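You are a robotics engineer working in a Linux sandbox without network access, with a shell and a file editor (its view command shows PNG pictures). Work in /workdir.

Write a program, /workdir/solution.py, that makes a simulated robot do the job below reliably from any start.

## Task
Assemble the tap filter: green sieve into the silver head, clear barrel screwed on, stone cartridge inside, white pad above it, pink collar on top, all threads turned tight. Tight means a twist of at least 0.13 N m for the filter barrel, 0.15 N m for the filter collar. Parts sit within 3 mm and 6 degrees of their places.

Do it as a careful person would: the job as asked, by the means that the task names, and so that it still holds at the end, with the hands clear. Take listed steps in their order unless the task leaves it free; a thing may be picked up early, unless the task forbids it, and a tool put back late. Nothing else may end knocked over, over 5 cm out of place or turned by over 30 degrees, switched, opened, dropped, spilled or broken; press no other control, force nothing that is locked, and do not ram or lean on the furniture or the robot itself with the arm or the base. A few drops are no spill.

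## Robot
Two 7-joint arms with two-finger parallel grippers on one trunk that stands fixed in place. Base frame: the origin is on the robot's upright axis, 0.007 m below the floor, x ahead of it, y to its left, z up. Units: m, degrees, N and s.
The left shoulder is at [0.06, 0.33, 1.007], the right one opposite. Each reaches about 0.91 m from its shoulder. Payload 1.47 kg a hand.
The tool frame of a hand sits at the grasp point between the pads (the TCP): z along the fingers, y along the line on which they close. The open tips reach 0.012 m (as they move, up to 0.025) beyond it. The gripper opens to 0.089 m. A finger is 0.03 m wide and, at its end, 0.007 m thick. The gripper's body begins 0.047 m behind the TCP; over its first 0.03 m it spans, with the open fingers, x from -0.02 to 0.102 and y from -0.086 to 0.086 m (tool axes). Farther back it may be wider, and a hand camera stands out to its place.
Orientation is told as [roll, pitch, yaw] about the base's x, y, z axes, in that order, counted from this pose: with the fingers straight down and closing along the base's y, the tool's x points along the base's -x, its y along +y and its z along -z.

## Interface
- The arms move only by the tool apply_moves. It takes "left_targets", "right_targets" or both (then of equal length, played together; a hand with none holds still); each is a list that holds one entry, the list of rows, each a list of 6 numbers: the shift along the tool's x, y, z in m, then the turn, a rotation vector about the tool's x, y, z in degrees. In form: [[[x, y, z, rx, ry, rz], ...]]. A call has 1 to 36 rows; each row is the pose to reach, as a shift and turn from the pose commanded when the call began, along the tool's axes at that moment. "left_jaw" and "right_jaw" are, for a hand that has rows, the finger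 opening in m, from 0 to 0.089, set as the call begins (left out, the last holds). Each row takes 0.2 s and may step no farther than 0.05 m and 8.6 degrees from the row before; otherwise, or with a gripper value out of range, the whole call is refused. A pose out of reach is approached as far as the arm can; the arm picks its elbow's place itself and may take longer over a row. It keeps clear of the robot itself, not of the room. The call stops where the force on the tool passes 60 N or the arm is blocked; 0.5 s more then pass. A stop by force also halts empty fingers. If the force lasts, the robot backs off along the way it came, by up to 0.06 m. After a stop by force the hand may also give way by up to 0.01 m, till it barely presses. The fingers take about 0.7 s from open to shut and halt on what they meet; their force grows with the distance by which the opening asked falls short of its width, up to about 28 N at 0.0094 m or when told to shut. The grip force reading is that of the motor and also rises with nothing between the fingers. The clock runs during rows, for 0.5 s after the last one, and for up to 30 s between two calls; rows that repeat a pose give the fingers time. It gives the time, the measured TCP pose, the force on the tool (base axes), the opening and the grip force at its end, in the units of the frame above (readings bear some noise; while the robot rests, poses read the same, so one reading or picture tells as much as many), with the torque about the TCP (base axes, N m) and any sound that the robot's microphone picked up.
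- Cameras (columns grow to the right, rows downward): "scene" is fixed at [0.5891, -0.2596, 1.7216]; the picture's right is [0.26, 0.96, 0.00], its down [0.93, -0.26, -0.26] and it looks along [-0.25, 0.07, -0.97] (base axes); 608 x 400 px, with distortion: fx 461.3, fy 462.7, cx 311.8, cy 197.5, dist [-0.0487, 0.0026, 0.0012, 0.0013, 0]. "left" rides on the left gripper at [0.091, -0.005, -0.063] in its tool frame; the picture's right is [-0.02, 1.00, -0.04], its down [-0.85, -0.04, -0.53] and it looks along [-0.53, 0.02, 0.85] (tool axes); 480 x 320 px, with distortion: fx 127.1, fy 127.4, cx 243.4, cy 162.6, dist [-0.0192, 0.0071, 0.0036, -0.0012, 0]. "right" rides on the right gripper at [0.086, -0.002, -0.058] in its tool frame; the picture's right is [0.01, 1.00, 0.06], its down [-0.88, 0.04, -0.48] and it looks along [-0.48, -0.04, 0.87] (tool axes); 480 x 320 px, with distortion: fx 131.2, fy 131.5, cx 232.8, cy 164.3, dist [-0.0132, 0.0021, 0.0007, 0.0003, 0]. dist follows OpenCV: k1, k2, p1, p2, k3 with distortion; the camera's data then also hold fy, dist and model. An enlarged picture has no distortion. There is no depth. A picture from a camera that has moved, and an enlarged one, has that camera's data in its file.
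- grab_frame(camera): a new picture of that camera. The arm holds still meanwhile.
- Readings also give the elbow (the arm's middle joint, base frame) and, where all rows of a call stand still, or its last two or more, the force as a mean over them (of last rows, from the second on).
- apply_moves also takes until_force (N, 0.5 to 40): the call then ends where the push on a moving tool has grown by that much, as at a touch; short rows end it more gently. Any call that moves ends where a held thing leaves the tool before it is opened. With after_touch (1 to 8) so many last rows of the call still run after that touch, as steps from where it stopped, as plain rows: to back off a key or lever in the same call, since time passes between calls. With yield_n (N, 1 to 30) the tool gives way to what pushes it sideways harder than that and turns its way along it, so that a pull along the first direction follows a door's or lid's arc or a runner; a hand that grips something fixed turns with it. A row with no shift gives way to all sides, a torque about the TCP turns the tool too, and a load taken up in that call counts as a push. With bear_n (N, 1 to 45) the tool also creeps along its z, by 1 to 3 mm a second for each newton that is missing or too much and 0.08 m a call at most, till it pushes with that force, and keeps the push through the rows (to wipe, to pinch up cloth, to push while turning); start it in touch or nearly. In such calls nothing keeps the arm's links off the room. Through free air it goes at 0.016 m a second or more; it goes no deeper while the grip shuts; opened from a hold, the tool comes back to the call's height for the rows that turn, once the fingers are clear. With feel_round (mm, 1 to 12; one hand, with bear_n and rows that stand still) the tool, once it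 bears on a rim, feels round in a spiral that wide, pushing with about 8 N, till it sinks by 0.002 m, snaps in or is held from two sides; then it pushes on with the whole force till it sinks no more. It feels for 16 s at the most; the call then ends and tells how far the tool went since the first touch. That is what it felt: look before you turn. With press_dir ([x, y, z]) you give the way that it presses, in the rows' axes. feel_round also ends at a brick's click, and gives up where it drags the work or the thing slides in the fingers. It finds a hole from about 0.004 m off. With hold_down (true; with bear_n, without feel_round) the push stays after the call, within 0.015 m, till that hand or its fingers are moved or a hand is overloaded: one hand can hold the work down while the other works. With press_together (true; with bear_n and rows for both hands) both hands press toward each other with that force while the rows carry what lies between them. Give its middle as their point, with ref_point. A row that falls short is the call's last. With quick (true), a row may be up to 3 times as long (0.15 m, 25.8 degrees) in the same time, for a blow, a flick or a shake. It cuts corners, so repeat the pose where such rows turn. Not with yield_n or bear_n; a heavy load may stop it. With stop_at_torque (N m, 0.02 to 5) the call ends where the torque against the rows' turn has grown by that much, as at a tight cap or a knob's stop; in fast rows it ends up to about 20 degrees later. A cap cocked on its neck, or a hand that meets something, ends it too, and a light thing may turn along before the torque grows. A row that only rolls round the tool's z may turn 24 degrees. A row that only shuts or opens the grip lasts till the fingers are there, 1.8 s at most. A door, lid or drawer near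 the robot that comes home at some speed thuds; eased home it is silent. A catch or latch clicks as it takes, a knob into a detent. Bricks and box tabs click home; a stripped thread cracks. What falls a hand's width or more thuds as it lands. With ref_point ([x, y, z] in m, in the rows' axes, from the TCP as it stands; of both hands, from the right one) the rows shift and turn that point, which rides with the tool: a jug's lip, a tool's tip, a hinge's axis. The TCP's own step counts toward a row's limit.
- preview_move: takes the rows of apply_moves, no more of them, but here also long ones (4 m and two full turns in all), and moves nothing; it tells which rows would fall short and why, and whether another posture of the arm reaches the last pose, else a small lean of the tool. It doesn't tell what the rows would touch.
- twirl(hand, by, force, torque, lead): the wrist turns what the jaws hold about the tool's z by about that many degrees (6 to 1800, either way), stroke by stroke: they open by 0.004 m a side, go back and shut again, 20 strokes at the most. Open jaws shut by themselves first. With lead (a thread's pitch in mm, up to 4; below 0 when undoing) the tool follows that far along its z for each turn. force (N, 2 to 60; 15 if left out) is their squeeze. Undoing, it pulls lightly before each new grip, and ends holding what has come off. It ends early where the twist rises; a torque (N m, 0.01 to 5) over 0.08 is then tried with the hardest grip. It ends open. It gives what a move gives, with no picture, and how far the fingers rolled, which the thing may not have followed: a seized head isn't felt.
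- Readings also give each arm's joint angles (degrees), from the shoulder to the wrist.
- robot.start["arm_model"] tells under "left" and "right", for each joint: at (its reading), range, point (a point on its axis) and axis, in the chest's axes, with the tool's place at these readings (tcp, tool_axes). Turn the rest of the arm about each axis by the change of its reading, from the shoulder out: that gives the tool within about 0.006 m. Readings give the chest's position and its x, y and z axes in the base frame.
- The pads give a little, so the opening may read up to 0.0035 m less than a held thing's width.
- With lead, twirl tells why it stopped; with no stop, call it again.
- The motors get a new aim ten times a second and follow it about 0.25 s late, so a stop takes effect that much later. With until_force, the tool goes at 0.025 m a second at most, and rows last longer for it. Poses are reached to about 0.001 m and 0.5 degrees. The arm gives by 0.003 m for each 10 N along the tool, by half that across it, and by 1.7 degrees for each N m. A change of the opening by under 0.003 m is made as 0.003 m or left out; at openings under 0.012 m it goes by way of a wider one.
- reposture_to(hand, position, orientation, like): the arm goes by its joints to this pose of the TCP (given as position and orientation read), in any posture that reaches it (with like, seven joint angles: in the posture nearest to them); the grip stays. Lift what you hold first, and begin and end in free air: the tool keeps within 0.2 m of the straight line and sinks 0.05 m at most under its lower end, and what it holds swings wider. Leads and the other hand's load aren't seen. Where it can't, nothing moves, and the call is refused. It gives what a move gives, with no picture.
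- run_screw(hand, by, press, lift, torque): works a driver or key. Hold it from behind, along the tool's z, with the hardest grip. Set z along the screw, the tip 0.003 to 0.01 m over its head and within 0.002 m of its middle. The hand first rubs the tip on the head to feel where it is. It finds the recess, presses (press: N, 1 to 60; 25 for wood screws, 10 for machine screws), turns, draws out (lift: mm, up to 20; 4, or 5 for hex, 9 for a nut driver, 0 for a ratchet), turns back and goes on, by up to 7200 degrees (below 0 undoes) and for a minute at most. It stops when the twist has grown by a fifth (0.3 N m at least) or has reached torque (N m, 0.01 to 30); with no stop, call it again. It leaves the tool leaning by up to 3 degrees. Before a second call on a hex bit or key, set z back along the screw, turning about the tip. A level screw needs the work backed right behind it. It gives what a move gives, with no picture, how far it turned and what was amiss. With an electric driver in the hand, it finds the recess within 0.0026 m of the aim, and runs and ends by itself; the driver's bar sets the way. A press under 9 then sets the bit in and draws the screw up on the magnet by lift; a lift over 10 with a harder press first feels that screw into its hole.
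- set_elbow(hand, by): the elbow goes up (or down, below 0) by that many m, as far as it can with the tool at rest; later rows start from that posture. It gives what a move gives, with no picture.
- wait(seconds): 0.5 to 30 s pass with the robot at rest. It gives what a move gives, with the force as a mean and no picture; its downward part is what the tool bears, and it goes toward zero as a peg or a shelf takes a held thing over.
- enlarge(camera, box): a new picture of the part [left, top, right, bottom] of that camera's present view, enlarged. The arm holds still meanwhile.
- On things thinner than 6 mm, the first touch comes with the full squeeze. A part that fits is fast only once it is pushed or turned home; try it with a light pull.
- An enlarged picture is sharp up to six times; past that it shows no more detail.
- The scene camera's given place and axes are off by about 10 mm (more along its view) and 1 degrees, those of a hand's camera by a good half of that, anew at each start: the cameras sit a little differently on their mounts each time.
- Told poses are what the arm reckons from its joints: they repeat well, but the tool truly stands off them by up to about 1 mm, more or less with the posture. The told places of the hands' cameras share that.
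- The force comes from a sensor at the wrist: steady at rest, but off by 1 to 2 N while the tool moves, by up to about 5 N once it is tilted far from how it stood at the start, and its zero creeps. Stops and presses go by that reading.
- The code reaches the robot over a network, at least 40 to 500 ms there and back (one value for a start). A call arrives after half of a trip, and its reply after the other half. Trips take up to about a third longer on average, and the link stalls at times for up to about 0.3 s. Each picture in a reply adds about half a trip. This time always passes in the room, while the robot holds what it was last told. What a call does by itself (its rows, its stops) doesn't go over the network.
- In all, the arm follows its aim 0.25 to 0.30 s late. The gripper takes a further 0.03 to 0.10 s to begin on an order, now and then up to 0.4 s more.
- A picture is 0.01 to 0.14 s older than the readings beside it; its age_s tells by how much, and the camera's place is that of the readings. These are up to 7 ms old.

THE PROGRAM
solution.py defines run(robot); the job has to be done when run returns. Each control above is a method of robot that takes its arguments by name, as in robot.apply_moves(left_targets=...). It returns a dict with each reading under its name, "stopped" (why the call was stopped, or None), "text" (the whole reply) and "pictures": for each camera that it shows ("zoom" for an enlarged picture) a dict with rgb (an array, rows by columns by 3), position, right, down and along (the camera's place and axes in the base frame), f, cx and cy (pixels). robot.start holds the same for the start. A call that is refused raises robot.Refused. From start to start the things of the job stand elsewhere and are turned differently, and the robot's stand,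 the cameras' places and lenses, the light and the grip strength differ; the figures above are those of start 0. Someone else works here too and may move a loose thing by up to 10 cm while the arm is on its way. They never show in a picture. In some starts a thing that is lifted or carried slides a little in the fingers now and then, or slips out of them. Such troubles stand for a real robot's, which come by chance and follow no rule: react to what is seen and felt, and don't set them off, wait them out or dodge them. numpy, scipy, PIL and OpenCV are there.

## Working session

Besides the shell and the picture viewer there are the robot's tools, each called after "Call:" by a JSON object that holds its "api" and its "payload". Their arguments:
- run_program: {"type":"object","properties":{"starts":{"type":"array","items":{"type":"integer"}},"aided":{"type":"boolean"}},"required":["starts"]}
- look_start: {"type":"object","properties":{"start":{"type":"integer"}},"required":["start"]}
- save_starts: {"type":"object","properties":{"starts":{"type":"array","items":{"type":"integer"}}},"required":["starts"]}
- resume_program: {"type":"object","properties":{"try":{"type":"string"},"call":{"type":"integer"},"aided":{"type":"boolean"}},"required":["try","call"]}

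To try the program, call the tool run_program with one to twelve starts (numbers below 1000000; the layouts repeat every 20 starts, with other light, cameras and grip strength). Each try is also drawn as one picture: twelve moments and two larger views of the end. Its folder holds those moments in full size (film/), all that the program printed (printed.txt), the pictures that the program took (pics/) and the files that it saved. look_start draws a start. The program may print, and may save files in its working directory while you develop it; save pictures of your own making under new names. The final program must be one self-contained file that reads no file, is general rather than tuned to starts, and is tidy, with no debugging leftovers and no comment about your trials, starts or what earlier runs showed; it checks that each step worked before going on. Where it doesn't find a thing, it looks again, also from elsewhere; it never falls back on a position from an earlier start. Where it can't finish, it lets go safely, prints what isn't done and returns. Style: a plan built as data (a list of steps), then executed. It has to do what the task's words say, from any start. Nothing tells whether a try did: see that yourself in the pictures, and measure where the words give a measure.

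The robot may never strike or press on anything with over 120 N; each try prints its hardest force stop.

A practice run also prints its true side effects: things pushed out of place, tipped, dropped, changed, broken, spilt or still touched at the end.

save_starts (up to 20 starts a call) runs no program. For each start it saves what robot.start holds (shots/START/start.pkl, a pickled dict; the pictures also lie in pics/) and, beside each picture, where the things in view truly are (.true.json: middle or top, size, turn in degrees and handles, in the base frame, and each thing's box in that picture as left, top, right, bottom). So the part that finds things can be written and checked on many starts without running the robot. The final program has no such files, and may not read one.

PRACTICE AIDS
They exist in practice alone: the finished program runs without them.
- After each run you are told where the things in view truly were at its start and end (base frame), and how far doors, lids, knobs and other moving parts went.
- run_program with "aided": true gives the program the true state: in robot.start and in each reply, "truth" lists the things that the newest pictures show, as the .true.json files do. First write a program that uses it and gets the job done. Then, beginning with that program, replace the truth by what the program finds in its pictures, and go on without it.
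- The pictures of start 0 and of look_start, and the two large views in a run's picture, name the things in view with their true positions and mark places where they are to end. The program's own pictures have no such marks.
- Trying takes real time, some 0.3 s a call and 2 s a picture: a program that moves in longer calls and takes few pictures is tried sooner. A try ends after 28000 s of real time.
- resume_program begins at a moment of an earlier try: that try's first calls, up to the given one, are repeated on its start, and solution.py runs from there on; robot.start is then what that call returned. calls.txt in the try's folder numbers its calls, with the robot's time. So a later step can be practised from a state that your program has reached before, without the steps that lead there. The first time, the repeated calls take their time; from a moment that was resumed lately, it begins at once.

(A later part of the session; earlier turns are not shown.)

```bash
cd /workdir && cat src/30_arm.py
```

```text
# ---------------------------------------------------------------- the arms

OPEN = 0.089
ROWS_PER_CALL = 36
JOINT_LOW = np.array([-160, -60, -160, 32, -160, -85, -158])
JOINT_HIGH = np.array([160, 110, 160, 172, 160, 165, 158])
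UPPER_ARM = np.arange(7) == 2  # the joint that swings the elbow aside


def finger_reach(gap):
    """How far the fingertips, which swing on links, stand beyond the TCP."""
    return np.sqrt(0.055 ** 2 - (gap / 2 - 0.0095) ** 2) - 0.030


def within_limits(joints):
    return joints is not None and np.all(joints > JOINT_LOW) and np.all(joints < JOINT_HIGH)


class Kinematics:
    """Foresees the joint angles and the room that an arm takes along a path."""

    def __init__(self, model, chest):
        self.rest = np.array(model["at"])
        self.points = np.array(model["point"]) + chest
        self.axes = np.array(model["axis"]) / length(model["axis"])[:, None]
        self.tcp = np.array(model["tcp"]) + chest
        self.tool = Rotation.from_matrix(np.array(model["tool_axes"]).T).as_matrix()
        self.shoulder = self.points[1]

    def forward(self, joints):
        """The TCP, the tool's axes, and a point and the axis of each joint."""
        turns = turn(self.axes * (joints - self.rest)[:, None])
        rotation, shift = np.eye(3), np.zeros(3)
        points, axes = np.empty((7, 3)), np.empty((7, 3))
        for i in range(7):
            points[i], axes[i] = rotation @ self.points[i] + shift, rotation @ self.axes[i]
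            rotation = rotation @ turns[i]
            shift = points[i] - rotation @ self.points[i]
        return rotation @ self.tcp + shift, rotation @ self.tool, points, axes

    def solve(self, joints, pose, hold_upper_arm=False, rounds=10):
        """The nearest joint angles that reach the pose, or None."""
        goal_axes = axes_of(pose)
        for _ in range(rounds):
            tcp, tool, points, axes = self.forward(joints)
            miss = np.r_[pose[:3] - tcp, 0.3 * np.radians(turn_vector(goal_axes @ tool.T))]
            if length(miss) < 0.5 * MM:
                return joints
            jacobian = np.vstack([np.cross(axes, tcp - points).T, 0.3 * axes.T]) * ~(UPPER_ARM & hold_upper_arm)
            change = jacobian.T @ np.linalg.solve(jacobian @ jacobian.T + 1e-5 * np.eye(6), miss)
            joints = joints + np.degrees(change * min(1, 0.3 / np.abs(change).max()))
        return None

    def upright_posture(self, pose):
        """Joint angles for the pose with the elbow straight above the arm's line."""
        swing = bearing(pose[:3] - self.shoulder) * self.axes[0, 2]
        joints = self.solve(np.array([swing, 0, 0, 110, 0, 70, 0.0]), pose, hold_upper_arm=True, rounds=100)
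        return None if joints is None else (joints + 180) % 360 - 180

    def follow(self, joints, corners, upright=False):
        """Poses along the corners, each with its joint angles; none if the arm cannot follow."""
        track, pauses = [], int(upright * abs(joints[2]) / 10) + 1
        for pose in along([corners[0]] * pauses + list(corners), 0.04, 12):
            start = joints - upright * np.clip(joints, -10, 10) * UPPER_ARM
            ahead = self.solve(start, pose, upright)
            if ahead is None or np.abs(ahead - joints).max() > 35:
                return []
            if np.any(ahead < np.minimum(JOINT_LOW, joints - 1)) or np.any(ahead > np.maximum(JOINT_HIGH, joints + 1)):
                return []
            joints = ahead
            track.append((pose, joints))
        return track

    def balls(self, joints):
        """Balls (x, y, z, radius) that cover the elbow, the forearm and the wrist."""
        tcp, tool, points, axes = self.forward(joints)
        elbow, wrist = points[3], points[5]
        forearm = axes[4] * np.sign(axes[4] @ (elbow - wrist))
        upper_arm = axes[2] * np.sign(axes[2] @ (elbow - self.shoulder))
        centres = [self.shoulder + 0.22 * upper_arm, elbow + 0.04 * axes[3], elbow - 0.04 * axes[3],
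                   wrist + 0.27 * forearm, wrist + 0.18 * forearm, wrist + 0.09 * forearm,
                   wrist + 0.04 * axes[5], wrist - 0.04 * axes[5],
                   tcp - 0.27 * tool[:, 2], tcp - 0.21 * tool[:, 2]]
        return np.c_[centres, [0.06, 0.06, 0.06, 0.06, 0.055, 0.07, 0.055, 0.055, 0.05, 0.045]]


@dataclass
class Load:
    """A thing in the fingers. Places and directions are in the tool's frame."""
    shape: Shape
    scale: float
    tilt: float            # of the hand, when it holds the thing upright
    foot: np.ndarray
    axis: np.ndarray
    seen_foot: np.ndarray  # where the camera's slanting view puts the foot

    def pose(self, foot, yaw):
        """The hand's pose that has the thing upright with its foot there."""
        return placing(self.foot, foot, yaw, self.tilt)

    def balls(self):
        radius, height = self.shape.width / 2 * self.scale * MM, self.shape.height * self.scale * MM
        centres = box_around(5 * MM * UP, radius - 5 * MM, height - 10 * MM)
        return np.c_[self.foot + centres @ axes_of(make_pose(UP, 0, self.tilt)), np.full(len(centres), 7 * MM)]


class Arm:
    """One arm with its gripper and its camera."""

    def __init__(self, robot, side, readings):
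        self.robot, self.side, self.readings = robot, side, readings
        self.model = Kinematics(robot.start["arm_model"][side], np.array(readings["chest position"]))
        self.lens = robot.start["pictures"][side]
        self.mount = self.axes.T @ (np.array(self.lens["position"]) - self.position)
        self.mount_axes = self.axes.T @ np.column_stack([self.lens[k] for k in ("right", "down", "along")])
        self.camera_error, self.calibrated = np.zeros(6), False
        self.load, self.partner, self.jaw_middle = None, None, 0.0
        self.aim = pose_of(self.position, self.axes, self.easy_yaw(self.position))

    def reading(self, name):
        return np.array(self.readings[f"{self.side}_{name}"], float)

    @property
    def position(self):
        return self.reading("position")

    @property
    def axes(self):
        return Rotation.from_euler("xyz", self.reading("orientation"), degrees=True).as_matrix() @ FINGERS_DOWN

    @property
    def joints(self):
        return self.reading("joint angles")

    @property
    def gap(self):
        return float(self.reading("finger_gap"))

    def easy_yaw(self, position):
        """The yaw at which the wrist is in the middle of its travel."""
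        return bearing(position[:2] - self.model.shoulder[:2]) + 180

    def unwound(self, position):
        """A pose there with the wrist turned part of the way toward the middle of its travel."""
        wrist_axis = self.model.forward(self.joints)[3][6]
        return make_pose(position, self.aim[5] - 0.4 * self.joints[6] * wrist_axis[2])

    def yaws(self, position, step=15):
        """The yaws that the wrist allows there, the nearest to its present one first."""
        return sorted(self.easy_yaw(position) + np.arange(-135, 136, step), key=lambda yaw: abs(yaw - self.aim[5]))

    def hand_balls(self, gap):
        """Balls (x, y, z, radius) in the tool's frame that cover the gripper and its camera."""
        tip, half = finger_reach(gap), gap / 2
        balls = [(x, side * (half + 0.004), z, 0.006) for side in (-1, 1)
                 for x in (-0.01, 0, 0.01) for z in (tip - 0.005, tip - 0.018)]
        for side in (-1, 1):
            balls += [(0, side * (half + 0.004), -0.008, 0.014), (0, side * (half + 0.008), -0.027, 0.014),
                      (0, side * (0.028 + 0.4 * gap), -0.043, 0.013), (0, side * (0.046 + 0.3 * gap), -0.06, 0.014),
                      (0, side * 0.028, -0.072, 0.03), (0, side * 0.025, -0.1, 0.032)]
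        camera = self.mount + [0.008, 0, -0.012]
        balls += [(0, 0, -0.072, 0.03), (0, 0, -0.135, 0.045), (0, 0, -0.165, 0.045), (0, 0.045, -0.16, 0.015),
                  (-0.04, 0, -0.092, 0.021), (-0.04, 0, -0.11, 0.021), (*camera, 0.023),
                  (0.072, 0, -0.1, 0.014), (0.05, 0, -0.125, 0.014)]
        return np.array(balls)

    def call(self, control, **arguments):
        try:
            return getattr(self.robot, control)(**arguments)
        except self.robot.Refused as refusal:
            raise Setback(f"{control} was refused: {refusal}") from refusal

    def take_aim_from_readings(self):
        self.aim = pose_of(self.position, self.axes, self.aim[5])

    def take_in(self, reply, pose):
        """Notes the reply to a move toward this pose. Returns why the robot stopped early, or None."""
        self.readings.update(reply)
        self.aim = pose
        if reply["stopped"]:
            self.take_aim_from_readings()
            if self.load and "left the tool" in reply["stopped"]:
                lost, self.load = self.load, None
                raise Setback(f"the {lost.shape.name} slipped out of the fingers")
        return reply["stopped"]

    def play(self, poses, jaw=None, **options):
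        """Runs through the poses. Returns why the robot stopped early, or None."""
        if jaw is not None:
            options[f"{self.side}_jaw"] = float(np.clip(jaw, 0, OPEN))
        for first in range(0, len(poses), ROWS_PER_CALL):
            batch, axes = np.array(poses[first:first + ROWS_PER_CALL]), axes_of(self.aim)
            rows = np.c_[(batch[:, :3] - self.aim[:3]) @ axes, turn_vector(axes.T @ axes_of(batch))]
            reply = self.call("apply_moves", **{f"{self.side}_targets": [rows.round(6).tolist()]}, **options)
            if self.take_in(reply, batch[-1]):
                if "stop_at_torque" in options:
                    self.partner.take_aim_from_readings()
                return reply["stopped"]
        return None

    def move(self, *corners, step=0.03, jaw=None):
        """Goes through free air by way of these poses."""
        goal = corners[-1]
        stopped = self.play(along([self.aim, *corners], step), jaw)
        if not stopped and length(self.position - goal[:3]) > 2 * MM:
            stopped = self.play([goal] * 3)
        if not stopped and length(self.position - goal[:3]) > 2 * MM:
            self.take_aim_from_readings()
            if length(self.position - goal[:3]) < 0.02:
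                stopped = self.play([goal] * 3)
        if stopped or length(self.position - goal[:3]) > 5 * MM:
            self.take_aim_from_readings()
            raise Setback(stopped or f"the {self.side} hand fell short of its pose")

    def feel(self, goal, slow=0.0):
        """Goes to the pose, creeping over the last stretch, and stops at a touch. Returns whether it touched."""
        start, way = self.aim, goal - self.aim
        near = goal - way * min(1, slow / length(way[:3]))
        touched = self.play(np.vstack([between(start, near, 4 * MM), between(near, goal, MM)]), until_force=3.0)
        if touched:
            self.aim = start + way * ((self.position - start[:3]) @ way[:3]) / length(way[:3]) ** 2
        return bool(touched)

    def line_up(self, place):
        """Brings the load down to this place, truly upright, making up for what the arm misses on the way."""
        misses = []
        for height in (0.009, 0.007, 0.005, 0.003):
            self.move(self.load.pose(place + height * UP, self.aim[5]), step=0.015)
            foot = self.position + self.axes @ self.load.foot
            misses.append(np.r_[foot - place - height * UP, lean_of(self.axes @ self.load.axis)])
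        miss = np.mean(misses, axis=0)
        pose = self.load.pose(place, self.aim[5])
        self.move(shifted(pose - miss, (axes_of(pose) - axes_of(pose - miss)) @ self.load.foot))
        note("lined up", miss[:5] / [MM, MM, MM, 1, 1], (self.position + self.axes @ self.load.foot - place) / MM, lean_of(self.axes @ self.load.axis)[:2])

    def set_jaw(self, opening):
        self.play([self.aim] * 3, jaw=opening)

    def squeeze(self, width):
        """Grips a rigid thing of this width."""
        self.set_jaw(width - 0.011)
        if abs(self.gap - width) > 4.5 * MM:
            raise Setback(f"the {self.side} fingers closed to {self.gap / MM:.0f} mm instead of {width / MM:.0f} mm")

    def pinch(self, width):
        """Takes a soft thing of this width so lightly that it hardly buckles."""
        for opening in (width + 7 * MM, width + 2.5 * MM, width - 1.5 * MM):
            self.set_jaw(opening)

    def reposture(self, pose, joints=None):
        """Goes to the pose by the joints, to these angles or to the upright posture."""
        joints = self.model.upright_posture(pose) if joints is None else joints
        orientation = Rotation.from_matrix(axes_of(pose) @ FINGERS_DOWN).as_euler("xyz", degrees=True)
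        reply = self.call("reposture_to", hand=self.side, position=pose[:3].tolist(),
                          orientation=orientation.tolist(), like=joints.tolist())
        if self.take_in(reply, pose):
            raise Setback(reply["stopped"])

    def walk(self, *corners):
        """Raises the elbow, which wanders in plain moves, and keeps it upright on the way through these poses."""
        track = self.model.follow(self.joints, [self.aim, *corners], upright=True)
        note("walk", self.side, len(track), self.joints.round())
        for pose, joints in track:
            self.reposture(pose, joints)
        note("walked", self.joints.round(), (self.position - self.aim[:3]) / MM)

    def picture(self):
        return Picture(self, self.call("grab_frame", camera=self.side)["pictures"][self.side])

    def close_up(self, points):
        """An enlarged picture that frames these points."""
        right, down, ahead = (self.axes @ self.mount_axes).T
        frame = Picture(self, {**self.lens, "position": self.position + self.axes @ self.mount,
                               "right": right, "down": down, "along": ahead})
        size = np.array(frame.rgb.shape[1::-1])
        pixels = np.clip(frame.project(points), 0, size)
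        span = pixels.max(axis=0) - pixels.min(axis=0)
        span = size * np.clip((span / size).max(), 1 / 6, 1)
        corner = np.clip((pixels.max(axis=0) + pixels.min(axis=0) - span) / 2, 0, size - span)
        box = np.r_[corner, corner + span].round().astype(int).tolist()
        return Picture(self, self.call("enlarge", camera=self.side, box=box)["pictures"]["zoom"])
```

```bash
cd /workdir && cat src/50_job.py
```

```text
# ---------------------------------------------------------------- the job

USUAL_COUNTER_HEIGHT, USUAL_SCALE = 0.75, 0.97  # first guesses; both are measured
LOOKOUT_HEIGHT = 0.34
OVERHEAD_VIEW = 0.06  # how far the fingers stand beyond a thing when the camera is over it
SPARE_GAP = 0.02
TILTS = (0, 10, -10, 20, -20, 30, -30, 40, -40, 45, 50, 55, 60, 64)
HOLDER_TILT = -60
FIRM_TWIST = 0.3
PITCH, BEARING = 2 * MM, 2.5 * MM

# The hand's yaw, counted from its easiest, and where the part's top lies in the tool's frame.
CALIBRATION_VIEWS = ((0, (0.02, 0, 0.2)), (0, (0.03, 0.08, 0.07)), (115, (0.02, 0, 0.065)), (60, (0.08, 0, 0.075)),
                     (0, (0, 0, 0.065)), (0, (0.03, -0.08, 0.07)), (-60, (0.07, 0, 0.065)), (-115, (0.02, 0, 0.065)),
                     (-90, (0.02, 0, 0.2)))


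class Job:
    def __init__(self, robot):
        readings = dict(robot.start)
        self.left, self.right = Arm(robot, "left", readings), Arm(robot, "right", readings)
        self.left.partner, self.right.partner = self.right, self.left
        self.room = self.overview = None
        self.scale = USUAL_SCALE
        self.built = [HEAD]
        self.yaw_bias = 0

    @property
    def stack(self):
        """The shape of what has been put together so far."""
        return stacked(self.built)

    def size(self, usual):
        return usual * self.scale * MM

    def gap_for(self, shape):
        return self.size(shape.width) + SPARE_GAP

    def mark(self, shape, foot):
        self.room.mark(shape.name, foot, self.size(shape.width) / 2, self.size(shape.height))

    # ---- getting about

    def try_reach(self, arm, paths, gap, ignore=()):
        """Takes the hand to the start of the first path that it can get to and follow. Returns that path, or None."""
        room = self.room
        if arm is self.left and self.right.load:
            room = copy.deepcopy(room)
            room.mark(self.right.load.shape.name, self.right.position, 0.03, 0.5)
        for path in itertools.islice((path for path in paths if room.allows(arm, path, gap, ignore)), 12):
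            corners = room.route(arm, path, gap)
            if corners:
                jaw = None if arm.load else gap
                if room.arm_follows(arm, arm.joints, [arm.aim, *corners, *path], stray=35):
                    arm.move(*corners, jaw=jaw)
                else:
                    arm.set_jaw(jaw)
                    arm.walk(*corners)
                return path
        return None

    def reach(self, arm, paths, gap, ignore=()):
        path = self.try_reach(arm, paths, gap, ignore)
        if path is None:
            raise Setback(f"the {arm.side} hand finds no free way")
        return path

    def rest(self, arm):
        """Puts the hand up beside the trunk, out of the other's way."""
        angles = (45, 30) if arm is self.left else self.room.heading + np.array([15, 30, 45, 60])
        places = [np.r_[arm.model.shoulder[:2], self.room.corner[2] + LOOKOUT_HEIGHT] + out * level(angle)
                  for angle in angles for out in (0.3, 0.36, 0.42)]
        if length(arm.position - places[0]) > 0.01:
            self.reach(arm, ([make_pose(place, arm.easy_yaw(place))] for place in places), 0.04)

    # ---- looking

    def find_room(self):
        """Brings both arms into their working posture and finds the counter's edge and the wall."""
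        x, y, _ = self.right.position
        self.left.move(self.left.unwound([0.38, 0.28, 1.08]))
        self.right.move(self.right.unwound([x, np.clip(-0.14, y, y + 0.16), 1.09]), jaw=0.02)
        self.left.reposture(make_pose([0.36, 0.42, 1.08], 240))
        self.right.reposture(make_pose([0.28, -0.13, 1.08], 260))
        for place, yaw, tilt in (([0.42, -0.12, 1.09], 200, 45), ([0.45, 0.0, 1.12], 180, 30)):
            self.right.reposture(make_pose(place, yaw, tilt))
            self.overview = self.right.picture()
            corner = self.overview.counter_corner(USUAL_COUNTER_HEIGHT, np.arange(-35.0, 55.0))
            if corner:
                self.room = Room(*corner)
                return self.rest(self.left)
        raise Setback("the counter's edge and the wall are not in sight")

    def things_about(self):
        """The shapes of the filter and of the loose parts, but for what a hand holds."""
        held = [arm.load.shape.name for arm in (self.left, self.right) if arm.load]
        shapes = [self.stack if part is self.built[-1] else part for part in PARTS if part not in self.built[:-1]]
        return [shape for shape in shapes if shape.name not in held]

    def recognise(self, pictures, shapes, allowed):
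        """The feet of those shapes that the pictures show, by name; no two in one place."""
        feet = {}
        for shape in shapes:
            def possible(places):
                return np.all([allowed(shape, places)] + [length(places - foot) > 0.033 for foot in feet.values()], axis=0)
            scale = 1.0 if shape in (TIMER, JUG) else self.scale
            sighting = best_of(picture.find(shape, self.room.corner[2], scale, possible) for picture in pictures)
            if sighting:
                feet[shape.name] = sighting.fit[:3]
        return feet

    def pictures_from(self, offset):
        """Pictures of the counter, piece by piece, from high above and this far from the wall."""
        room, pictures = self.room, []
        for row, height in ((0.11, 0.03), (0.36, 0.09)):
            lookouts = ([make_pose(room.world([depth, offset, LOOKOUT_HEIGHT]), room.heading + 180,
                                   min(45, 15 + np.degrees(np.arctan2(row - depth, 0.44))) - less)]
                        for depth in (0.0, 0.06, 0.12, -0.06, 0.18) for less in (0, 15))
            if self.try_reach(self.right, lookouts, 0.02):
                pictures += [self.right.close_up(box_around(room.world([row, column, 0]), 0.16, height))
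                             for column in (0.16, 0.36, 0.56)]
        return pictures

    def survey(self):
        """Finds the parts and what stands near them, from up to three places."""
        room, pictures, shapes = self.room, [], self.things_about()
        for offset in (0.34, 0.2, 0.5):
            pictures += self.pictures_from(offset)
            feet = self.recognise(pictures, [TIMER, *shapes, JUG], lambda _, places: room.on_counter(places))
            if len(feet) == len(shapes) + 2:
                break
        if TIMER.name in feet:
            room.mark(TIMER.name, feet[TIMER.name], TIMER.width / 2 * MM, TIMER.height * MM)
        if JUG.name in feet:
            self.mark_jug(feet[JUG.name], pictures)
        for shape in shapes:
            if shape.name in feet:
                self.mark(shape, feet[shape.name])
        missing = [shape.name for shape in shapes if shape.name not in feet]
        if missing:
            raise Setback("not found standing on the counter: " + ", ".join(missing))

    def mark_jug(self, foot, pictures):
        """Marks the jug, with a handle and a spout wherever they may be."""
        self.room.mark(JUG.name, foot, JUG.width / 2 * MM, JUG.height * MM)
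        angles = np.arange(0, 360, 8)
        bars = np.max([picture.upright_bars(foot + JUG_HANDLE * level(angles)) for picture in pictures], axis=0)
        for angle, bar in zip(angles, bars):
            for name, out in ((f"handle {angle}", JUG_HANDLE - 0.006), (f"spout {angle}", -JUG_SPOUT)):
                self.room.posts.pop(name, None)
                if bar > bars.max() - 0.07:
                    self.room.posts[name] = np.r_[(foot + out * level(angle))[:2], 0.014, JUG.height * MM]

    def glance(self, arm, shape):
        """Looks whether the thing and its neighbours are still where they were, and notes where they are now."""
        room = self.room
        picture = arm.close_up(box_around(room.foot(shape.name), 0.13, 0.03))

        def near_its_place(other, places):
            return (length(places - room.foot(other.name)) < 0.11) & (length(places - room.foot(shape.name)) < 0.13)
        feet = self.recognise([picture], self.things_about(), near_its_place)
        for other in self.things_about():
            if other.name in feet:
                self.mark(other, feet[other.name])
        if shape.name not in feet:
            self.mark(shape, self.sight(arm, shape, room.foot(shape.name)).fit[:3])

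    def sight(self, arm, shape, foot, doubt=0.012):
        """A close look at a thing that should have its foot about there; the fingers may hide some of it."""
        picture = arm.close_up(box_around(foot, self.size(shape.width) / 2 + doubt, self.size(shape.height)))
        outline = replace(shape, least_match=0.6 * shape.least_match, redness=ANY, blueness=ANY, lightness=ANY)
        sighting = picture.find(outline, foot[2], self.scale, lambda places: length(places - foot) < doubt)
        if sighting is None:
            raise Setback(f"the {shape.name} is not to be seen where it should be")
        return sighting

    def feel_height(self, spots, lowest, highest, ignore=()):
        """Lowers the shut fingers onto the first spot that they can reach. Returns the height of the touch, or None."""
        arm, tips = self.right, finger_reach(0)
        paths = ([make_pose(spot + (height + tips) * UP, yaw) for height in (highest + 0.012, lowest)]
                 for spot in spots for yaw in arm.yaws(spot)[:6])
        above, below = self.reach(arm, paths, 0.0, ignore)
        touched = arm.feel(below, slow=highest - lowest)
        height = arm.position[2] - tips
        arm.move(above)
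        return height if touched else None

    def feel_counter(self):
        spots = self.room.free_spots(self.room.world([0.1, 0.3, 0]), 0.02)
        height = self.feel_height(spots, -0.03, 0.025)
        if height is None:
            raise Setback("the fingers felt no counter")
        self.room.corner[2] = height

    def calibrate(self, side):
        """Looks at one part from several poses to learn the camera's error and the parts' size."""
        arm = getattr(self, side)

        def views(shape):
            top = self.room.foot(shape.name) + self.size(shape.height) * UP
            poses = [placing(place, top, arm.easy_yaw(top) + yaw) for yaw, place in CALIBRATION_VIEWS]
            return [pose for pose in poses if self.room.allows(arm, [pose], 0.07)]
        shape = max(self.things_about(), key=lambda thing: len(views(thing)))
        sightings = []
        note("calibrating on", shape.name)
        for pose in views(shape):
            if self.try_reach(arm, [[pose]], 0.07):
                sightings.append(self.sight(arm, shape, self.room.foot(shape.name), 0.025 if sightings else 0.04))
                arm.camera_error, self.scale, foot = solve_camera(sightings, self.room.corner[2])
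                self.mark(shape, foot)
        if len(sightings) < 4:
            raise Setback(f"too few views for the {side} camera")
        arm.calibrated = True

    def redraw_room(self):
        """Finds the wall and the things again, now that the camera and the counter's height are known."""
        room = self.room
        found = self.overview.counter_corner(room.corner[2], room.heading + np.arange(-2, 2.5, 0.5))
        if found and length(found[0] - room.corner) < 0.05:
            room.corner, room.heading = found
        places = np.array(list(itertools.product(np.arange(0.45, 0.8, 0.005), np.arange(0.1, 0.4, 0.005), [0])))
        bodies = self.overview.light_bodies(room.world(places), COOKER_BASE)
        room.cooker = places[bodies.argmax()] if bodies.max() > 0.33 else None
        room.doubt = 0.01
        self.survey()
        room.doubt = 0.0

    # ---- picking up and putting down

    def grasps(self, arm, shape, foot, tilts):
        """Paths on which the open fingers come down round the thing, the roomiest and easiest first."""
        easy, gap = arm.easy_yaw(foot) + self.yaw_bias, self.gap_for(shape)
        for tilt in tilts:
            sine, cosine = np.sin(np.radians(abs(tilt))), np.cos(np.radians(tilt))
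            lowest = np.array([-0.012 * np.sign(tilt), 0, finger_reach(self.size(shape.width))])
            tips = foot + (self.size(shape.grip) + 0.003 * sine) * UP
            beyond = np.sign(tilt) * max(abs(tilt) - 40, 0) * MM / 4
            poses = np.array([placing(lowest, tips - beyond * level(yaw), yaw, tilt) for yaw in arm.yaws(foot, 5)])
            sight_lines = np.c_[poses[:, :3] + axes_of(poses) @ arm.mount / 2, np.full(len(poses), 0.012)]
            hand_room = self.room.hand_clearance(arm, poses, gap, [shape.name])
            room = np.minimum(hand_room, self.room.clearance(sight_lines, [shape.name])).clip(max=0.025)
            effort = (np.abs(poses[:, 5] - easy) + 0.3 * np.abs(poses[:, 5] - arm.aim[5])) / 10 - room / MM
            for index in np.argsort(effort):
                if hand_room[index] > WORK_MARGIN:
                    yield [backed(poses[index], min(0.055 / cosine, 0.08)), poses[index]]

    def pick(self, arm, shape, tilts):
        """Picks the thing up. Returns False if this hand cannot get at it."""
        room, gap = self.room, self.gap_for(shape)
        for _ in range(4):
            foot = room.foot(shape.name)
            path = self.try_reach(arm, self.grasps(arm, shape, foot, tilts), gap, [shape.name])
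            if path is None:
                return False
            self.glance(arm, shape)
            moved = room.foot(shape.name) - foot
            if length(moved) < 0.004 and room.hand_clearance(arm, path, gap, [shape.name]).min() > WORK_MARGIN / 2:
                self.close_on(arm, shape, *(shifted(pose, moved) for pose in path))
                return True
        raise Setback(f"the {shape.name} does not stay in its place")

    def close_on(self, arm, shape, above, grasp):
        """Looks at the thing from overhead if there is room, comes down round it, grips it and lifts it a little."""
        foot = self.room.foot(shape.name)
        tilt = round(grasp[3:5] @ level(grasp[5] + 90)[:2])
        overhead = shifted(above, OVERHEAD_VIEW * level(above[5]))
        if tilt == 0 and self.room.is_open(arm, [overhead, above]):
            arm.move(overhead)
            foot = self.sight(arm, shape, foot, 0.008).fit[:3]
            note("overhead", (foot - self.room.foot(shape.name)) @ arm.axes / MM)
        shift = foot - self.room.foot(shape.name) - arm.jaw_middle * arm.axes[:, 1]
        arm.move(shifted(above, shift))
        if arm.feel(shifted(grasp, shift)) and arm.position[2] > grasp[2] + 2 * MM:
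            raise Setback(f"the fingers met something beside the {shape.name}")
        fit = self.sight(arm, shape, foot, 0.008).fit
        note("pre", (fit[:3] - foot) @ arm.axes / MM, fit[3] / self.scale)
        (arm.pinch if shape is PAD else arm.squeeze)(self.size(shape.width))
        arm.load = Load(shape, fit[3], tilt, *np.array([foot - arm.position, UP, fit[:3] - arm.position]) @ arm.axes)
        arm.load.foot[1] = arm.jaw_middle
        del self.room.posts[shape.name]
< truncated lines 281-310 >
...r hand can, and returns that hand."""
        if self.pick(self.right, shape, TILTS):
            return self.right
        self.rest(self.right)
        if not self.left.calibrated:
            self.calibrate("left")
        if self.pick(self.left, shape, TILTS):
            return self.left
        raise Setback(f"neither hand can get at the {shape.name}")

    def take(self, part):
        """Ends with the part in the right hand, gripped from straight above."""
        for _ in range(3):
            arm = self.lift(part)
            if arm is self.right and arm.load.tilt == 0:
                return
            self.set_down(arm, self.handy_spots(part, arm.position))
            self.rest(self.left)
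        raise Setback(f"the {part.name} cannot be taken from above")

    def check_load(self):
        """Looks whether the right hand's load still sits as it was gripped, and notes how it has settled."""
        arm, load = self.right, self.right.load
        foot, lean = arm.position + arm.axes @ load.seen_foot, lean_of(arm.axes @ load.axis)[:2]
        sighting = self.sight(arm, load.shape, foot, 0.008)
        start = np.r_[sighting.fit[:3], load.scale, lean]
        fit, _ = sighting.picture.refine(load.shape.rings, start, (0, 1, 2, 4, 5), (2.0, 0.6))
        along_pads, between_pads, _ = (sighting.fit[:3] - foot) @ arm.axes
        note("load", load.shape.name, "lean", fit[4:], "told", lean, "3d", (fit[:3] - foot) @ arm.axes / MM, "upright", np.r_[along_pads, between_pads] / MM, sighting.fit[3] / load.scale)
        most_lean, most_shift = (3.5, 2.5 * MM) if load.shape.threaded else (8, 3.5 * MM)
        if length(fit[4:] - lean) > most_lean or abs(along_pads) > most_shift:
            raise Setback(f"the {load.shape.name} has slid in the fingers")
        load.foot[1] = arm.jaw_middle = load.seen_foot[1] + between_pads
        if load.shape is BARREL:
            load.foot[0] += (fit[:3] - foot) @ arm.axes[:, 0]
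            load.axis = turn(np.r_[fit[4:], 0])[:, 2] @ arm.axes

    # ---- building

    def stroke(self, spot):
        """The longest run of falling yaws through which the right hand can turn over this spot."""
        yaws = self.right.easy_yaw(spot) + np.arange(128, -129, -8)
        poses = [make_pose(spot + 0.065 * UP, yaw) for yaw in yaws]
        free = self.room.hand_clearance(self.right, poses, 0.07, [HEAD.name]) > TRAVEL_MARGIN
        runs = [[yaw for yaw, _ in run] for good, run in itertools.groupby(zip(yaws, free), lambda pair: pair[1]) if good]
        return max(runs, key=len, default=[])

    def holder_path(self, foot, yaw):
        """The path on which the left fingers come round the head, well below the barrel."""
        corner = [-0.015, 0, finger_reach(self.size(HEAD.width))]
        pose = placing(corner, foot + 0.004 * UP + 0.011 * level(yaw), yaw, HOLDER_TILT)
        return [backed(pose, 0.09), pose]

    def holds(self, spot):
        """Places above the spot where both hands can hold the filter, with the holder's yaw."""
        for height, yaw in itertools.product((0.1, 0.125, 0.15), (280, 265, 295, 250)):
            foot = spot + height * UP
            turning = [make_pose(foot + 0.08 * UP, yaw - back) for back in (90, 160)]
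            if (self.room.allows(self.left, self.holder_path(foot, yaw), 0.075, [HEAD.name])
                    and self.room.allows(self.right, turning, 0.06, [HEAD.name])):
                yield foot, yaw

    def can_work_at(self, spot, spare=0.02):
        """Whether both hands can do all their work on the filter at this spot, with so much room and reach to spare."""
        room, yaws = self.room, self.stroke(spot)
        if room.local(spot)[0] < 0.04 or room.clearance(np.r_[spot, 0.04], [HEAD.name]) < spare or len(yaws) < 22:
            return False
        further = spot - spare * level(self.right.easy_yaw(spot))
        sweep = [make_pose(further + height * UP, yaws[end])
                 for height, end in ((0.17, 0), (0.04, 0), (0.04, -1), (0.17, -1))]
        return room.allows(self.right, sweep, 0.05, [HEAD.name]) and any(self.holds(spot)) and any(self.holds(further))

    def make_room(self):
        """Moves the head, with what is on it, to where both hands have room, unless it has that already."""
        foot = self.room.foot(HEAD.name)
        if self.can_work_at(foot, spare=0.01):
            return
        spots = self.room.free_spots((2 * self.room.world([0.13, 0.34, 0]) + foot) / 3, 0.06, [HEAD.name])
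        spots = list(itertools.islice(filter(self.can_work_at, spots), 4))
        if not spots:
            raise Setback("there is no free spot to work on")
        self.set_down(self.lift(self.stack), spots)
        self.rest(self.left)

    def bring_over(self, part, yaws):
        """Fetches the part and holds it just over the filter's opening. Returns the middle of that opening."""
        self.take(part)
        arm, load = self.right, self.right.load
        foot, rim = self.room.foot(HEAD.name), self.size(self.stack.height) * UP
        over = foot + rim + 0.014 * UP
        paths = ([load.pose(place, yaw) for place in (over + OVERHEAD_VIEW * level(yaw), over, foot + rim)]
                 for yaw in yaws(foot))
        self.reach(arm, paths, self.gap_for(part), [HEAD.name])
        foot = self.sight(arm, self.stack, foot).fit[:3]
        self.mark(self.stack, foot)
        if part is not PAD:
            self.check_load()
        arm.line_up(foot + rim + 0.005 * UP)
        return foot + rim

    def drop_in(self, part):
        """Lowers a loose insert into the opening as far as the fingers allow, lets it go and feels that it is home."""
        arm = self.right
        if part not in self.built:
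            opening = self.bring_over(part, arm.yaws)
            down = arm.aim.copy()
            down[2] = opening[2] + finger_reach(arm.gap) + MM
            if arm.feel(down, slow=0.03) and arm.position[2] > down[2] + 2.5 * MM:
                raise Setback(f"the {part.name} caught on the rim")
            self.let_go(arm)
            self.built.append(part)
            arm.move(shifted(arm.aim, 0.05 * UP))
        self.check_insert(part)

    def check_insert(self, part):
        foot, top = self.look_at_filter().fit[:3], self.size(part.seat + part.height)
        height = self.feel_height([foot], top - 0.006, top + 0.008, [HEAD.name])
        if height is None:
            self.built.remove(part)
            raise Setback(f"the {part.name} is not in the filter")
        proud = height - foot[2] - top
        note("proud", part.name, proud / MM)
        if abs(proud) > 2.5 * MM:
            raise Setback(f"the {part.name} sits {proud / MM:+.0f} mm off its height")

    def look_at_filter(self):
        arm, foot = self.right, self.room.foot(HEAD.name)
        above = foot + (self.size(self.stack.height) + 0.06) * UP
        self.reach(arm, ([make_pose(above + 0.02 * level(yaw), yaw)] for yaw in arm.yaws(foot)), 0.06)
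        sighting = self.sight(arm, self.stack, foot)
        self.mark(self.stack, sighting.fit[:3])
        return sighting

    def screw_on(self, part):
        """Sets a threaded part on the filter and runs it down until the head turns along."""
        if part in self.built:
            return
        arm, yaws = self.right, self.stroke(self.room.foot(HEAD.name))
        opening = self.bring_over(part, lambda _: yaws[:-10])
        load = arm.load
        note("hover", _head_seen(self))
        if not arm.feel(shifted(arm.aim, -0.013 * UP), slow=0.013):
            raise Setback(f"the {part.name} met no thread")
        note("caught", _head_seen(self))
        note("touch", part.name, ((arm.position + arm.axes @ load.foot) - opening) / MM)
        foot = np.r_[opening[:2], arm.position[2] - load.foot[2]]
        foot[2] -= self.turn_down(load, foot, [arm.aim[5]] + [yaw for yaw in yaws if yaw < arm.aim[5] - 1])
        if foot[2] > opening[2] - 1.2 * MM:
            raise Setback(f"the {part.name} rides on the rim")
        self.built.append(part)
        self.mark(self.stack, foot)
        seat, advance = self.room.corner[2] + self.size(part.seat), PITCH * (yaws[0] - yaws[-1]) / 360
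        for _ in range(9):
            self.let_go(arm)
            arm.move(load.pose(foot, yaws[0]))
            arm.squeeze(self.size(part.width))
            sunk = self.turn_down(load, foot, yaws)
            foot[2] -= sunk
            note("stroke", (foot[2] - seat) / MM, sunk / advance)
            if foot[2] < seat - MM or (foot[2] < seat + 2 * MM and sunk < 0.6 * advance):
                break
        self.let_go(arm, SPARE_GAP)
        arm.move(shifted(arm.aim, 0.055 * UP))

    def turn_down(self, load, foot, yaws):
        """One stroke that bears lightly on the thread and follows it. Returns how far the part sank."""
        arm = self.right
        poses = [load.pose(foot - (BEARING + PITCH * (yaws[0] - yaw) / 360) * UP, yaw) for yaw in yaws]
        arm.play(poses[:1] * 2)
        height = arm.position[2]
        arm.play(poses[1:], stop_at_torque=FIRM_TWIST)
        note("turned", arm.reading("force"), arm.reading("torque"), (arm.position - arm.aim[:3]) / MM)
        sunk = height - arm.position[2]
        arm.move(load.pose(foot - sunk * UP, arm.aim[5]))
        return sunk

    def tighten(self, torque):
        """Lifts the filter by its topmost part, holds the head with the left hand and twists."""
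        right, left, spot = self.right, self.left, self.room.foot(HEAD.name)
        if not self.pick(right, self.stack, [0]):
            raise Setback("the filter cannot be gripped from above")
        load = right.load
        for foot, yaw in self.holds(spot):
            if self.try_reach(right, [[load.pose(foot, yaw - back) for back in (90, 160)]], right.gap):
                break
        else:
            raise Setback("there is no room to hold the filter with both hands")
        self.reach(left, [self.holder_path(foot, yaw)], 0.075, [HEAD.name])
        self.check_load()
        foot = right.position + right.axes @ load.foot
        away, hold = self.holder_path(foot, yaw)
        if left.feel(hold):
            raise Setback("the left fingers met something on their way to the head")
        self.twist(foot, right.aim[5], right.aim[5] - 70, torque)
        left.move(away)
        self.set_down(right, [spot])
        self.rest(left)

    def twist(self, foot, first, last, torque):
        """Turns against the left hand's hold, stroke by stroke, until the thread bears well over the torque."""
        right, left, load = self.right, self.left, self.right.load
        strokes_over_torque = 0
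        for _ in range(24):
            zero = right.reading("torque")[2]
            left.squeeze(self.size(HEAD.width))
            note("held", right.reading("force"), right.reading("torque"), left.gap)
            right.play([load.pose(foot, yaw) for yaw in np.arange(first, last, -2.5)], stop_at_torque=0.06)
            borne = right.reading("torque")[2] - zero
            while borne < FIRM_TWIST and right.aim[5] > last:
                right.play([load.pose(foot, right.aim[5] - 1.5)])
                borne = right.reading("torque")[2] - zero
                note("twist", first - right.aim[5], borne)
            left.set_jaw(0.075)
            strokes_over_torque += borne > 1.25 * torque
            if borne >= FIRM_TWIST or strokes_over_torque == 2:
                return
            right.move(load.pose(foot, first))
        raise Setback("the thread does not get tight")

    def inspect(self):
        """Checks that the filter stands upright and is as tall as it should be."""
        proud = self.look_at_filter().foot(self.scale)[2] - self.room.corner[2]
        note("inspect", proud / MM)
        if abs(proud) > 3 * MM:
            raise Setback(f"the {self.built[-1].name} sits {proud / MM:+.0f} mm off its height")

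    def withdraw(self):
        self.rest(self.left)
        self.rest(self.right)

    # ---- after a setback

    def free_hands(self):
        """Lets go of everything safely and draws back."""
        for arm in (self.left, self.right):
            if not arm.load:
                self.let_go(arm, SPARE_GAP if arm.gap > 0.01 else 0)
            if arm.position[2] < self.room.corner[2] + 0.21:
                arm.move(backed(arm.aim, 0.02 if arm.load else 0.07))
            if arm.load:
                self.room.posts.pop(arm.load.shape.name, None)
                self.set_down(arm, itertools.chain(self.handy_spots(arm.load.shape, arm.position),
                                                   self.room.free_spots(arm.position, 0.035)))
            self.rest(self.left)

    def recover(self):
        """Gets ready for another try, which grips things from another side."""
        self.yaw_bias = {0: 50, 50: -50, -50: 0}[self.yaw_bias]
        if self.room:
            self.free_hands()
            self.survey()
            if not self.room.doubt:
                self.make_room()

    def give_up(self):
        if self.room:
            self.free_hands()
            self.withdraw()


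# ---------------------------------------------------------------- the plan


@dataclass(frozen=True)
class Step:
    what: str
    action: callable
    arguments: tuple = ()


PLAN = [
    Step("find the counter", Job.find_room),
    Step("find the parts", Job.survey),
    Step("feel the counter's height", Job.feel_counter),
    Step("calibrate the right camera", Job.calibrate, ("right",)),
    Step("measure where things stand", Job.redraw_room),
    Step("stand the head where there is room", Job.make_room),
    Step("put the sieve into the head", Job.drop_in, (SIEVE,)),
    Step("screw the barrel on", Job.screw_on, (BARREL,)),
    Step("turn the barrel tight", Job.tighten, (0.13,)),
    Step("check the barrel's seat", Job.inspect),
    Step("put the cartridge into the barrel", Job.drop_in, (CARTRIDGE,)),
    Step("lay the pad on the cartridge", Job.drop_in, (PAD,)),
    Step("screw the collar on", Job.screw_on, (COLLAR,)),
    Step("turn the collar tight", Job.tighten, (0.15,)),
    Step("check the collar's seat", Job.inspect),
    Step("take the hands away", Job.withdraw),
]
GIVE_UP = Step("let go safely", Job.give_up)
TRIES_PER_STEP = 6


def attempt(job, step, recover_first=False):
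    """Tries the step once. Returns whether it worked."""
    try:
        if recover_first:
            job.recover()
        step.action(job, *step.arguments)
    except Setback as setback:
        print(f"Setback while trying to {step.what}: {setback}")
        return False
    return True


def carry_out(job, step):
    return any(attempt(job, step, recover_first=tries > 0) for tries in range(TRIES_PER_STEP))


def run(robot):
    job = Job(robot)
    for index, step in enumerate(PLAN):
        if not carry_out(job, step):
            attempt(job, GIVE_UP)
            print("Not done:", "; ".join(undone.what for undone in PLAN[index:]))
            return
    print("The tap filter is assembled.")
```

```bash
cd /workdir && sed -n 275,315p src/50_job.py; cat src/40_room.py; cat build.sh dev.py sb.sh
```

```text
        fit = self.sight(arm, shape, foot, 0.008).fit
        note("pre", (fit[:3] - foot) @ arm.axes / MM, fit[3] / self.scale)
        (arm.pinch if shape is PAD else arm.squeeze)(self.size(shape.width))
        arm.load = Load(shape, fit[3], tilt, *np.array([foot - arm.position, UP, fit[:3] - arm.position]) @ arm.axes)
        arm.load.foot[1] = arm.jaw_middle
        del self.room.posts[shape.name]
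        arm.move(shifted(above, shift) if tilt else backed(arm.aim, 0.02), step=0.01)

    def set_down(self, arm, spots):
        """Stands the load on the first of these spots that the hand can reach."""
        load = arm.load

        def path(spot, yaw):
            down = load.pose(spot - 2 * MM * UP, yaw)
            return [shifted(down, 0.02 * UP), down, backed(down, 0.06)]
        paths = (path(spot, yaw) for spot in spots for yaw in arm.yaws(spot))
        _, down, away = self.reach(arm, paths, self.gap_for(load.shape))
        arm.feel(down, slow=0.008)
        self.mark(load.shape, down[:3] + axes_of(down) @ load.foot)
        self.let_go(arm, SPARE_GAP)
        arm.move(away)

    def let_go(self, arm, spare=0.012):
        arm.load = None
        arm.set_jaw(arm.gap + spare)

    def handy_spots(self, shape, near):
        """Free spots where the right hand can take the thing from straight above."""
        for spot in self.room.free_spots(near, 0.045):
            yaw = self.right.easy_yaw(spot)
            path = [make_pose(spot + 0.12 * UP - 0.015 * level(yaw), yaw), make_pose(spot + 0.025 * UP, yaw)]
            if self.room.allows(self.right, path, self.gap_for(shape) + 0.01):
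                yield spot

    def lift(self, shape):
        """Picks the thing up with whichever hand can, and returns that hand."""
        if self.pick(self.right, shape, TILTS):
            return self.right
        self.rest(self.right)
        if not self.left.calibrated:
            self.calibrate("left")
# ---------------------------------------------------------------- keeping clear of things

SILL_DEPTH, SILL_HEIGHT, SILL_THICKNESS = 0.062, 0.27, 0.04
BARE_WIDTH, FLAT_CLUTTER = 0.52, 0.016  # farther from the wall than that, things of this height may lie unseen
ARM_MARGIN, TRAVEL_MARGIN, WORK_MARGIN = 0.012, 0.015, 0.006


class Room:
    """The counter's corner and what stands there.

    The room's own coordinates run from where the side wall meets the front edge:
    into the counter, away from the wall, and up.
    """

    def __init__(self, corner, heading):
        self.corner, self.heading = corner, heading
        self.posts = {}
        self.seen_depth, self.cooker = 0.38, None
        self.doubt = 0.025

    def local(self, points):
        return (points - self.corner) @ turn(self.heading * UP)

    def world(self, points):
        return np.asarray(points) @ turn(self.heading * UP).T + self.corner

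    def mark(self, name, foot, radius, height):
        """Notes an upright cylinder that the hands have to keep clear of."""
        self.posts[name] = np.array([foot[0], foot[1], radius, height])
        self.seen_depth = max(self.seen_depth, self.local(foot)[0] + 0.05)

    def foot(self, name):
        return np.r_[self.posts[name][:2], self.corner[2]]

    def clearance(self, balls, ignore=()):
        """The distance from each ball to the wall, the sill, the posts, and the unseen rear."""
        depth, offset, height = np.moveaxis(self.local(balls[..., :3]), -1, 0)
        sill = np.hypot(np.maximum(offset - SILL_DEPTH, 0),
                        np.maximum(np.abs(height - SILL_HEIGHT) - SILL_THICKNESS / 2, 0))
        rear = self.seen_depth - depth
        if self.cooker is not None:
            behind, beside = depth - self.cooker[0], offset - self.cooker[1]
            rear = np.maximum(rear, np.minimum(np.hypot(behind, beside) - COOKER_REACH, COOKER_REACH - beside))
        distance = np.min([offset, sill, rear], axis=0)
        for name, (x, y, radius, top) in self.posts.items():
            if name not in ignore:
                aside, above = np.hypot(balls[..., 0] - x, balls[..., 1] - y) - radius, height - top
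                distance = np.minimum(distance, np.hypot(np.maximum(aside, 0), np.maximum(above, 0)))
        return distance - balls[..., 3] - self.doubt

    def hand_clearance(self, arm, poses, gap, ignore=()):
        """For each pose, the least distance from the hand and its load to anything."""
        poses = np.atleast_2d(poses)
        shape = arm.hand_balls(gap)
        behind_fingers = shape[:, 2] < -0.05
        if arm.load:
            shape = np.vstack([shape, arm.load.balls()])
        centres = poses[:, None, :3] + shape[:, :3] @ axes_of(poses).transpose(0, 2, 1)
        balls = np.dstack([centres, np.broadcast_to(shape[:, 3], centres.shape[:2])])
        body = balls[:, np.flatnonzero(behind_fingers)]
        _, offset, height = np.moveaxis(self.local(body[..., :3]), -1, 0)
        over_counter = (height - body[..., 3] - FLAT_CLUTTER * (offset > BARE_WIDTH)).min(axis=1)
        return np.minimum(self.clearance(balls, ignore).min(axis=1), over_counter)

    def arm_follows(self, arm, joints, corners, upright=False, stray=90):
        """Whether the arm, from these joint angles, can take the hand along the corners and stay clear of things."""
        track = np.array([joints] + [ahead for _, ahead in arm.model.follow(joints, corners, upright)])
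        if len(track) == 1 or np.abs(track[:, UPPER_ARM]).max() > stray:
            return False
        room = self.clearance(np.array([arm.model.balls(angles) for angles in track])).min(axis=1)
        return room.min() >= min(ARM_MARGIN, room[0] - 2 * MM)

    def allows(self, arm, path, gap, ignore=()):
        """Whether hand and arm have room along this path, if the elbow is upright at its start."""
        if self.hand_clearance(arm, along([path[0], *path], 0.01), gap, ignore).min() < WORK_MARGIN:
            return False
        joints = arm.model.upright_posture(path[0])
        return (within_limits(joints) and self.clearance(arm.model.balls(joints)).min() > ARM_MARGIN
                and self.arm_follows(arm, joints, path))

    def is_open(self, arm, corners):
        """Whether the arm can go straight through these poses from where it stands."""
        return (self.hand_clearance(arm, along([arm.aim, *corners], 0.01), arm.gap).min() > WORK_MARGIN
                and self.arm_follows(arm, arm.joints, [arm.aim, *corners]))

    def route(self, arm, path, gap):
        """The corners of a short way to the path's start that is free with the elbow upright, or None."""
        start, goal = arm.aim, path[0]
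        ends = self.hand_clearance(arm, [start, goal], gap) - 2 * MM
        for widening, corners in itertools.product((0.1, 0.0), self.ways(start, goal)):
            poses = along([start, *corners], 0.01)
            from_ends = np.stack([length(poses[:, :3] - end[:3]) for end in (start, goal)], axis=1)
            margins = np.minimum(TRAVEL_MARGIN, (ends + widening * from_ends).min(axis=1))
            if (np.all(self.hand_clearance(arm, poses, gap) >= margins)
                    and self.arm_follows(arm, arm.joints, [start, *corners, *path], upright=True)):
                return corners
        return None

    def ways(self, start, goal):
        """Ways from start to goal, shortest first: up, across (by way of a stop, or not) and down."""
        def at(pose, height):
            return shifted(pose, max(height - pose[2], 0) * UP)

        stops = [None] + [self.world([depth, offset, 0]) for depth in (-0.04, 0.08, 0.2) for offset in (0.2, 0.35, 0.5)]
        ways = [[goal]]
        for height, stop in itertools.product(self.corner[2] + np.array([0.07, 0.1, 0.13, 0.17, 0.22, 0.3]), stops):
            leave, arrive = at(start, height), at(goal, height)
            if stop is None:
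                ways += [[leave, arrive, goal], [arrive, goal], [leave, goal]]
            else:
                ways += [[leave, np.r_[stop[:2], height, turned[3:]], arrive, goal] for turned in (start, goal)]
        ways = [[b for a, b in zip([start] + way, way) if np.abs(b - a).max() > 1e-9] or [goal] for way in ways]
        return sorted(ways, key=lambda way: length(np.diff([start] + way, axis=0)[:, :3]).sum() + 0.01 * len(way))

    def on_counter(self, feet):
        depth, offset, _ = self.local(feet).T
        return (depth > -0.01) & (depth < 0.6) & (offset > -0.01) & (offset < 0.85)

    def crampedness(self, spots, ignore=()):
        """By how much each spot lacks a comfortable distance from things, the counter's edge and the wall."""
        depth, offset, _ = self.local(spots).T
        room = self.clearance(np.c_[spots, np.zeros(len(spots))], ignore)
        return np.maximum([0.07 - room, 0.08 - depth, (0.2 - offset) / 2], 0).sum(axis=0)

    def free_spots(self, near, reach, ignore=()):
        """Spots in the counter's front part with nothing within reach; the roomy ones near that place come first."""
        spots = self.world(list(itertools.product(np.arange(0.05, 0.28, 0.015), np.arange(0.13, BARE_WIDTH, 0.02), [0])))
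        spots = spots[self.clearance(np.c_[spots, np.full(len(spots), reach)], ignore) > 0]
        return spots[np.argsort(length(spots - near) + 10 * self.crampedness(spots, ignore))]


#!/bin/bash
# build.sh dev | final
cd /workdir
if [ "$1" = dev ]; then cat src/*.py dev.py > solution.py; else cat src/*.py | grep -v '^ *note(' > solution.py; fi
python3 -c "import ast;ast.parse(open('solution.py').read())" && wc -l solution.py


# ======== development wrapper: logs only
import json as _json, time as _time, traceback as _tb
_LOG = open("log.txt", "w")
_T = {}
np.set_printoptions(suppress=True, precision=2, linewidth=200)
def note(*a):
    _LOG.write("   " + " ".join("%.3f" % x if isinstance(x, (float, np.floating)) else str(x) for x in a) + "\n"); _LOG.flush()
class _Spy:
    def __init__(s, robot): s.r = robot; s.start = robot.start; s.Refused = robot.Refused; s.n = 0; s.t = 0; s.z = 0
    def __getattr__(s, k):
        def f(**kw):
            r = getattr(s.r, k)(**kw); s.n += 1; s.t = r.get("time_s", s.t)
            s.z = getattr(s, "z", 0) + (k == "enlarge")
            for t in r.get("truth") or []: _T[t["name"].split()[-1]] = t
            if r.get("stopped") and "until_force" not in kw: note("call", s.n, k, "STOPPED", r["stopped"][:110])
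            txt = r.get("text", "")
            for w in ("leant", "short", "thud", "crack", "sound", "heard", "click"):
                if w in txt: i = txt.index(w); note("call", s.n, "TEXT", txt[max(0, i - 60):i + 80].replace("\n", " | ")); break
            return r
        return f
_run, _carry = run, carry_out
def _state(job):
    if "head" not in _T: return
    h = np.array(_T["head"]["centre"]); out = []
    for p in job.built:
        t = _T.get(p.name)
        if t: out.append("%s%s t%s" % (p.name[:3], np.r_[(np.array(t["centre"]) - h)[:2] * 1e3, (t["foot_top_z"][0] - _T["head"]["foot_top_z"][0]) * 1e3 - p.seat * job.scale].round(0), t.get("tilt")))
    note("TRUE", *out)
def _err(job):
    if "head" in _T and job.room:
        note("MAP", *["%s%s" % (n[:3], ((job.room.foot(n) - _T[n]["centre"])[:2] * 1e3).round(0)) for n in job.room.posts if n in _T and n != "jug"],
             "z0 %.1f" % ((job.room.corner[2] - _T["head"]["foot_top_z"][0]) * 1e3), "scale %.3f/%.3f" % (job.scale, np.mean([_T[p.name]["size"][0] / p.width * 1e3 for p in (HEAD, SIEVE, CARTRIDGE, PAD) if p.name in _T])))
def carry_out(job, step):
    _LOG.write("## call %d t=%.0f cpu=%.0f %s\n" % (_SPY.n, _SPY.t, _time.process_time(), step.what))
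    ok = _carry(job, step)
    if step.action in (Job.survey, Job.redraw_room): _err(job)
    elif step.action in (Job.drop_in, Job.inspect): _state(job)
    return ok
_init = Setback.__init__
def _si(self, *a):
    _init(self, *a); note("SETBACK call", _SPY.n, "zoom", _SPY.z, a[0][:120], "<", " ".join(f.name for f in _tb.extract_stack()[-6:-1]))
def _si2(self, *a):
    _si(self, *a)
    if _JOB and any(w in a[0] for w in ("free way", "neither", "no room", "no free", "not found")):
        import pickle
        j = _JOB[0]; arms = {s: {k: (dict(vars(v), shape=v.shape.name) if k == "load" and v else v) for k, v in vars(getattr(j, s)).items() if k not in ("robot", "model", "readings", "lens", "partner")} for s in ("left", "right")}
        start = dict(_SPY.start); start["pictures"] = {k: {**v, "rgb": v["rgb"][:1]} for k, v in start["pictures"].items()}
        pickle.dump(dict(start=start, readings={k: v for k, v in j.left.readings.items() if k != "pictures"}, arms=arms, room=vars(j.room), scale=j.scale, built=[p.name for p in j.built]), open("state%d.pkl" % _SPY.n, "wb"))
Setback.__init__ = _si2
_JOB = []
_ji = Job.__init__
def _j(self, robot): _ji(self, robot); _JOB.append(self)
Job.__init__ = _j
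def _head_seen(job):
    foot = job.room.foot("head"); p = job.right.close_up(box_around(foot, 0.03, 0.03))
    fit, score = p.refine(HEAD.rings[1:3], np.r_[foot, job.scale, 0, 0], (0, 1), (3.0, 1.2, 0.6))
    return ((fit[:3] - foot) @ job.right.axes / MM)[:2]
_close = Job.close_on
def _c(self, arm, shape, above, grasp):
    note("pick", shape.name, arm.side, "call", _SPY.n, "uv", self.room.local(grasp[:3])[:2], "yaw-easy %.0f tilt %.0f" % (grasp[5] - arm.easy_yaw(grasp), grasp[3:5] @ level(grasp[5] + 90)[:2]), arm.joints.round().astype(int))
    _close(self, arm, shape, above, grasp)
Job.close_on = _c
_PL = []
_play = Arm.play
def _p(self, poses, jaw=None, **o):
    q, a = self.joints, self.aim; r = _play(self, poses, jaw, **o)
    if not r: _PL.append((self.side, q, a, np.array(poses), self.joints))
    return r
Arm.play = _p
def run(robot):
    global _SPY
    _SPY = _Spy(robot)
    _run(_SPY)
    import pickle; pickle.dump((robot.start["arm_model"], _PL), open("plays.pkl", "wb"))
    _LOG.write("## end call %d t=%.0f cpu=%.0f\n" % (_SPY.n, _SPY.t, _time.process_time())); _LOG.flush()
TRIES_PER_STEP = 3
#!/bin/bash
for d in runs/$1_start*; do grep -E "SETBACK|TEXT" $d/log.txt | sed "s/< .* attempt/</; s/<genexpr>//; s/is not to be seen where it should be/NOTSEEN/; s/^ *SETBACK/${d##*start}/; s/ *call \([0-9]*\) TEXT/${d##*start} call \1 TEXT/" | cut -c1-${2:-150}; done
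```

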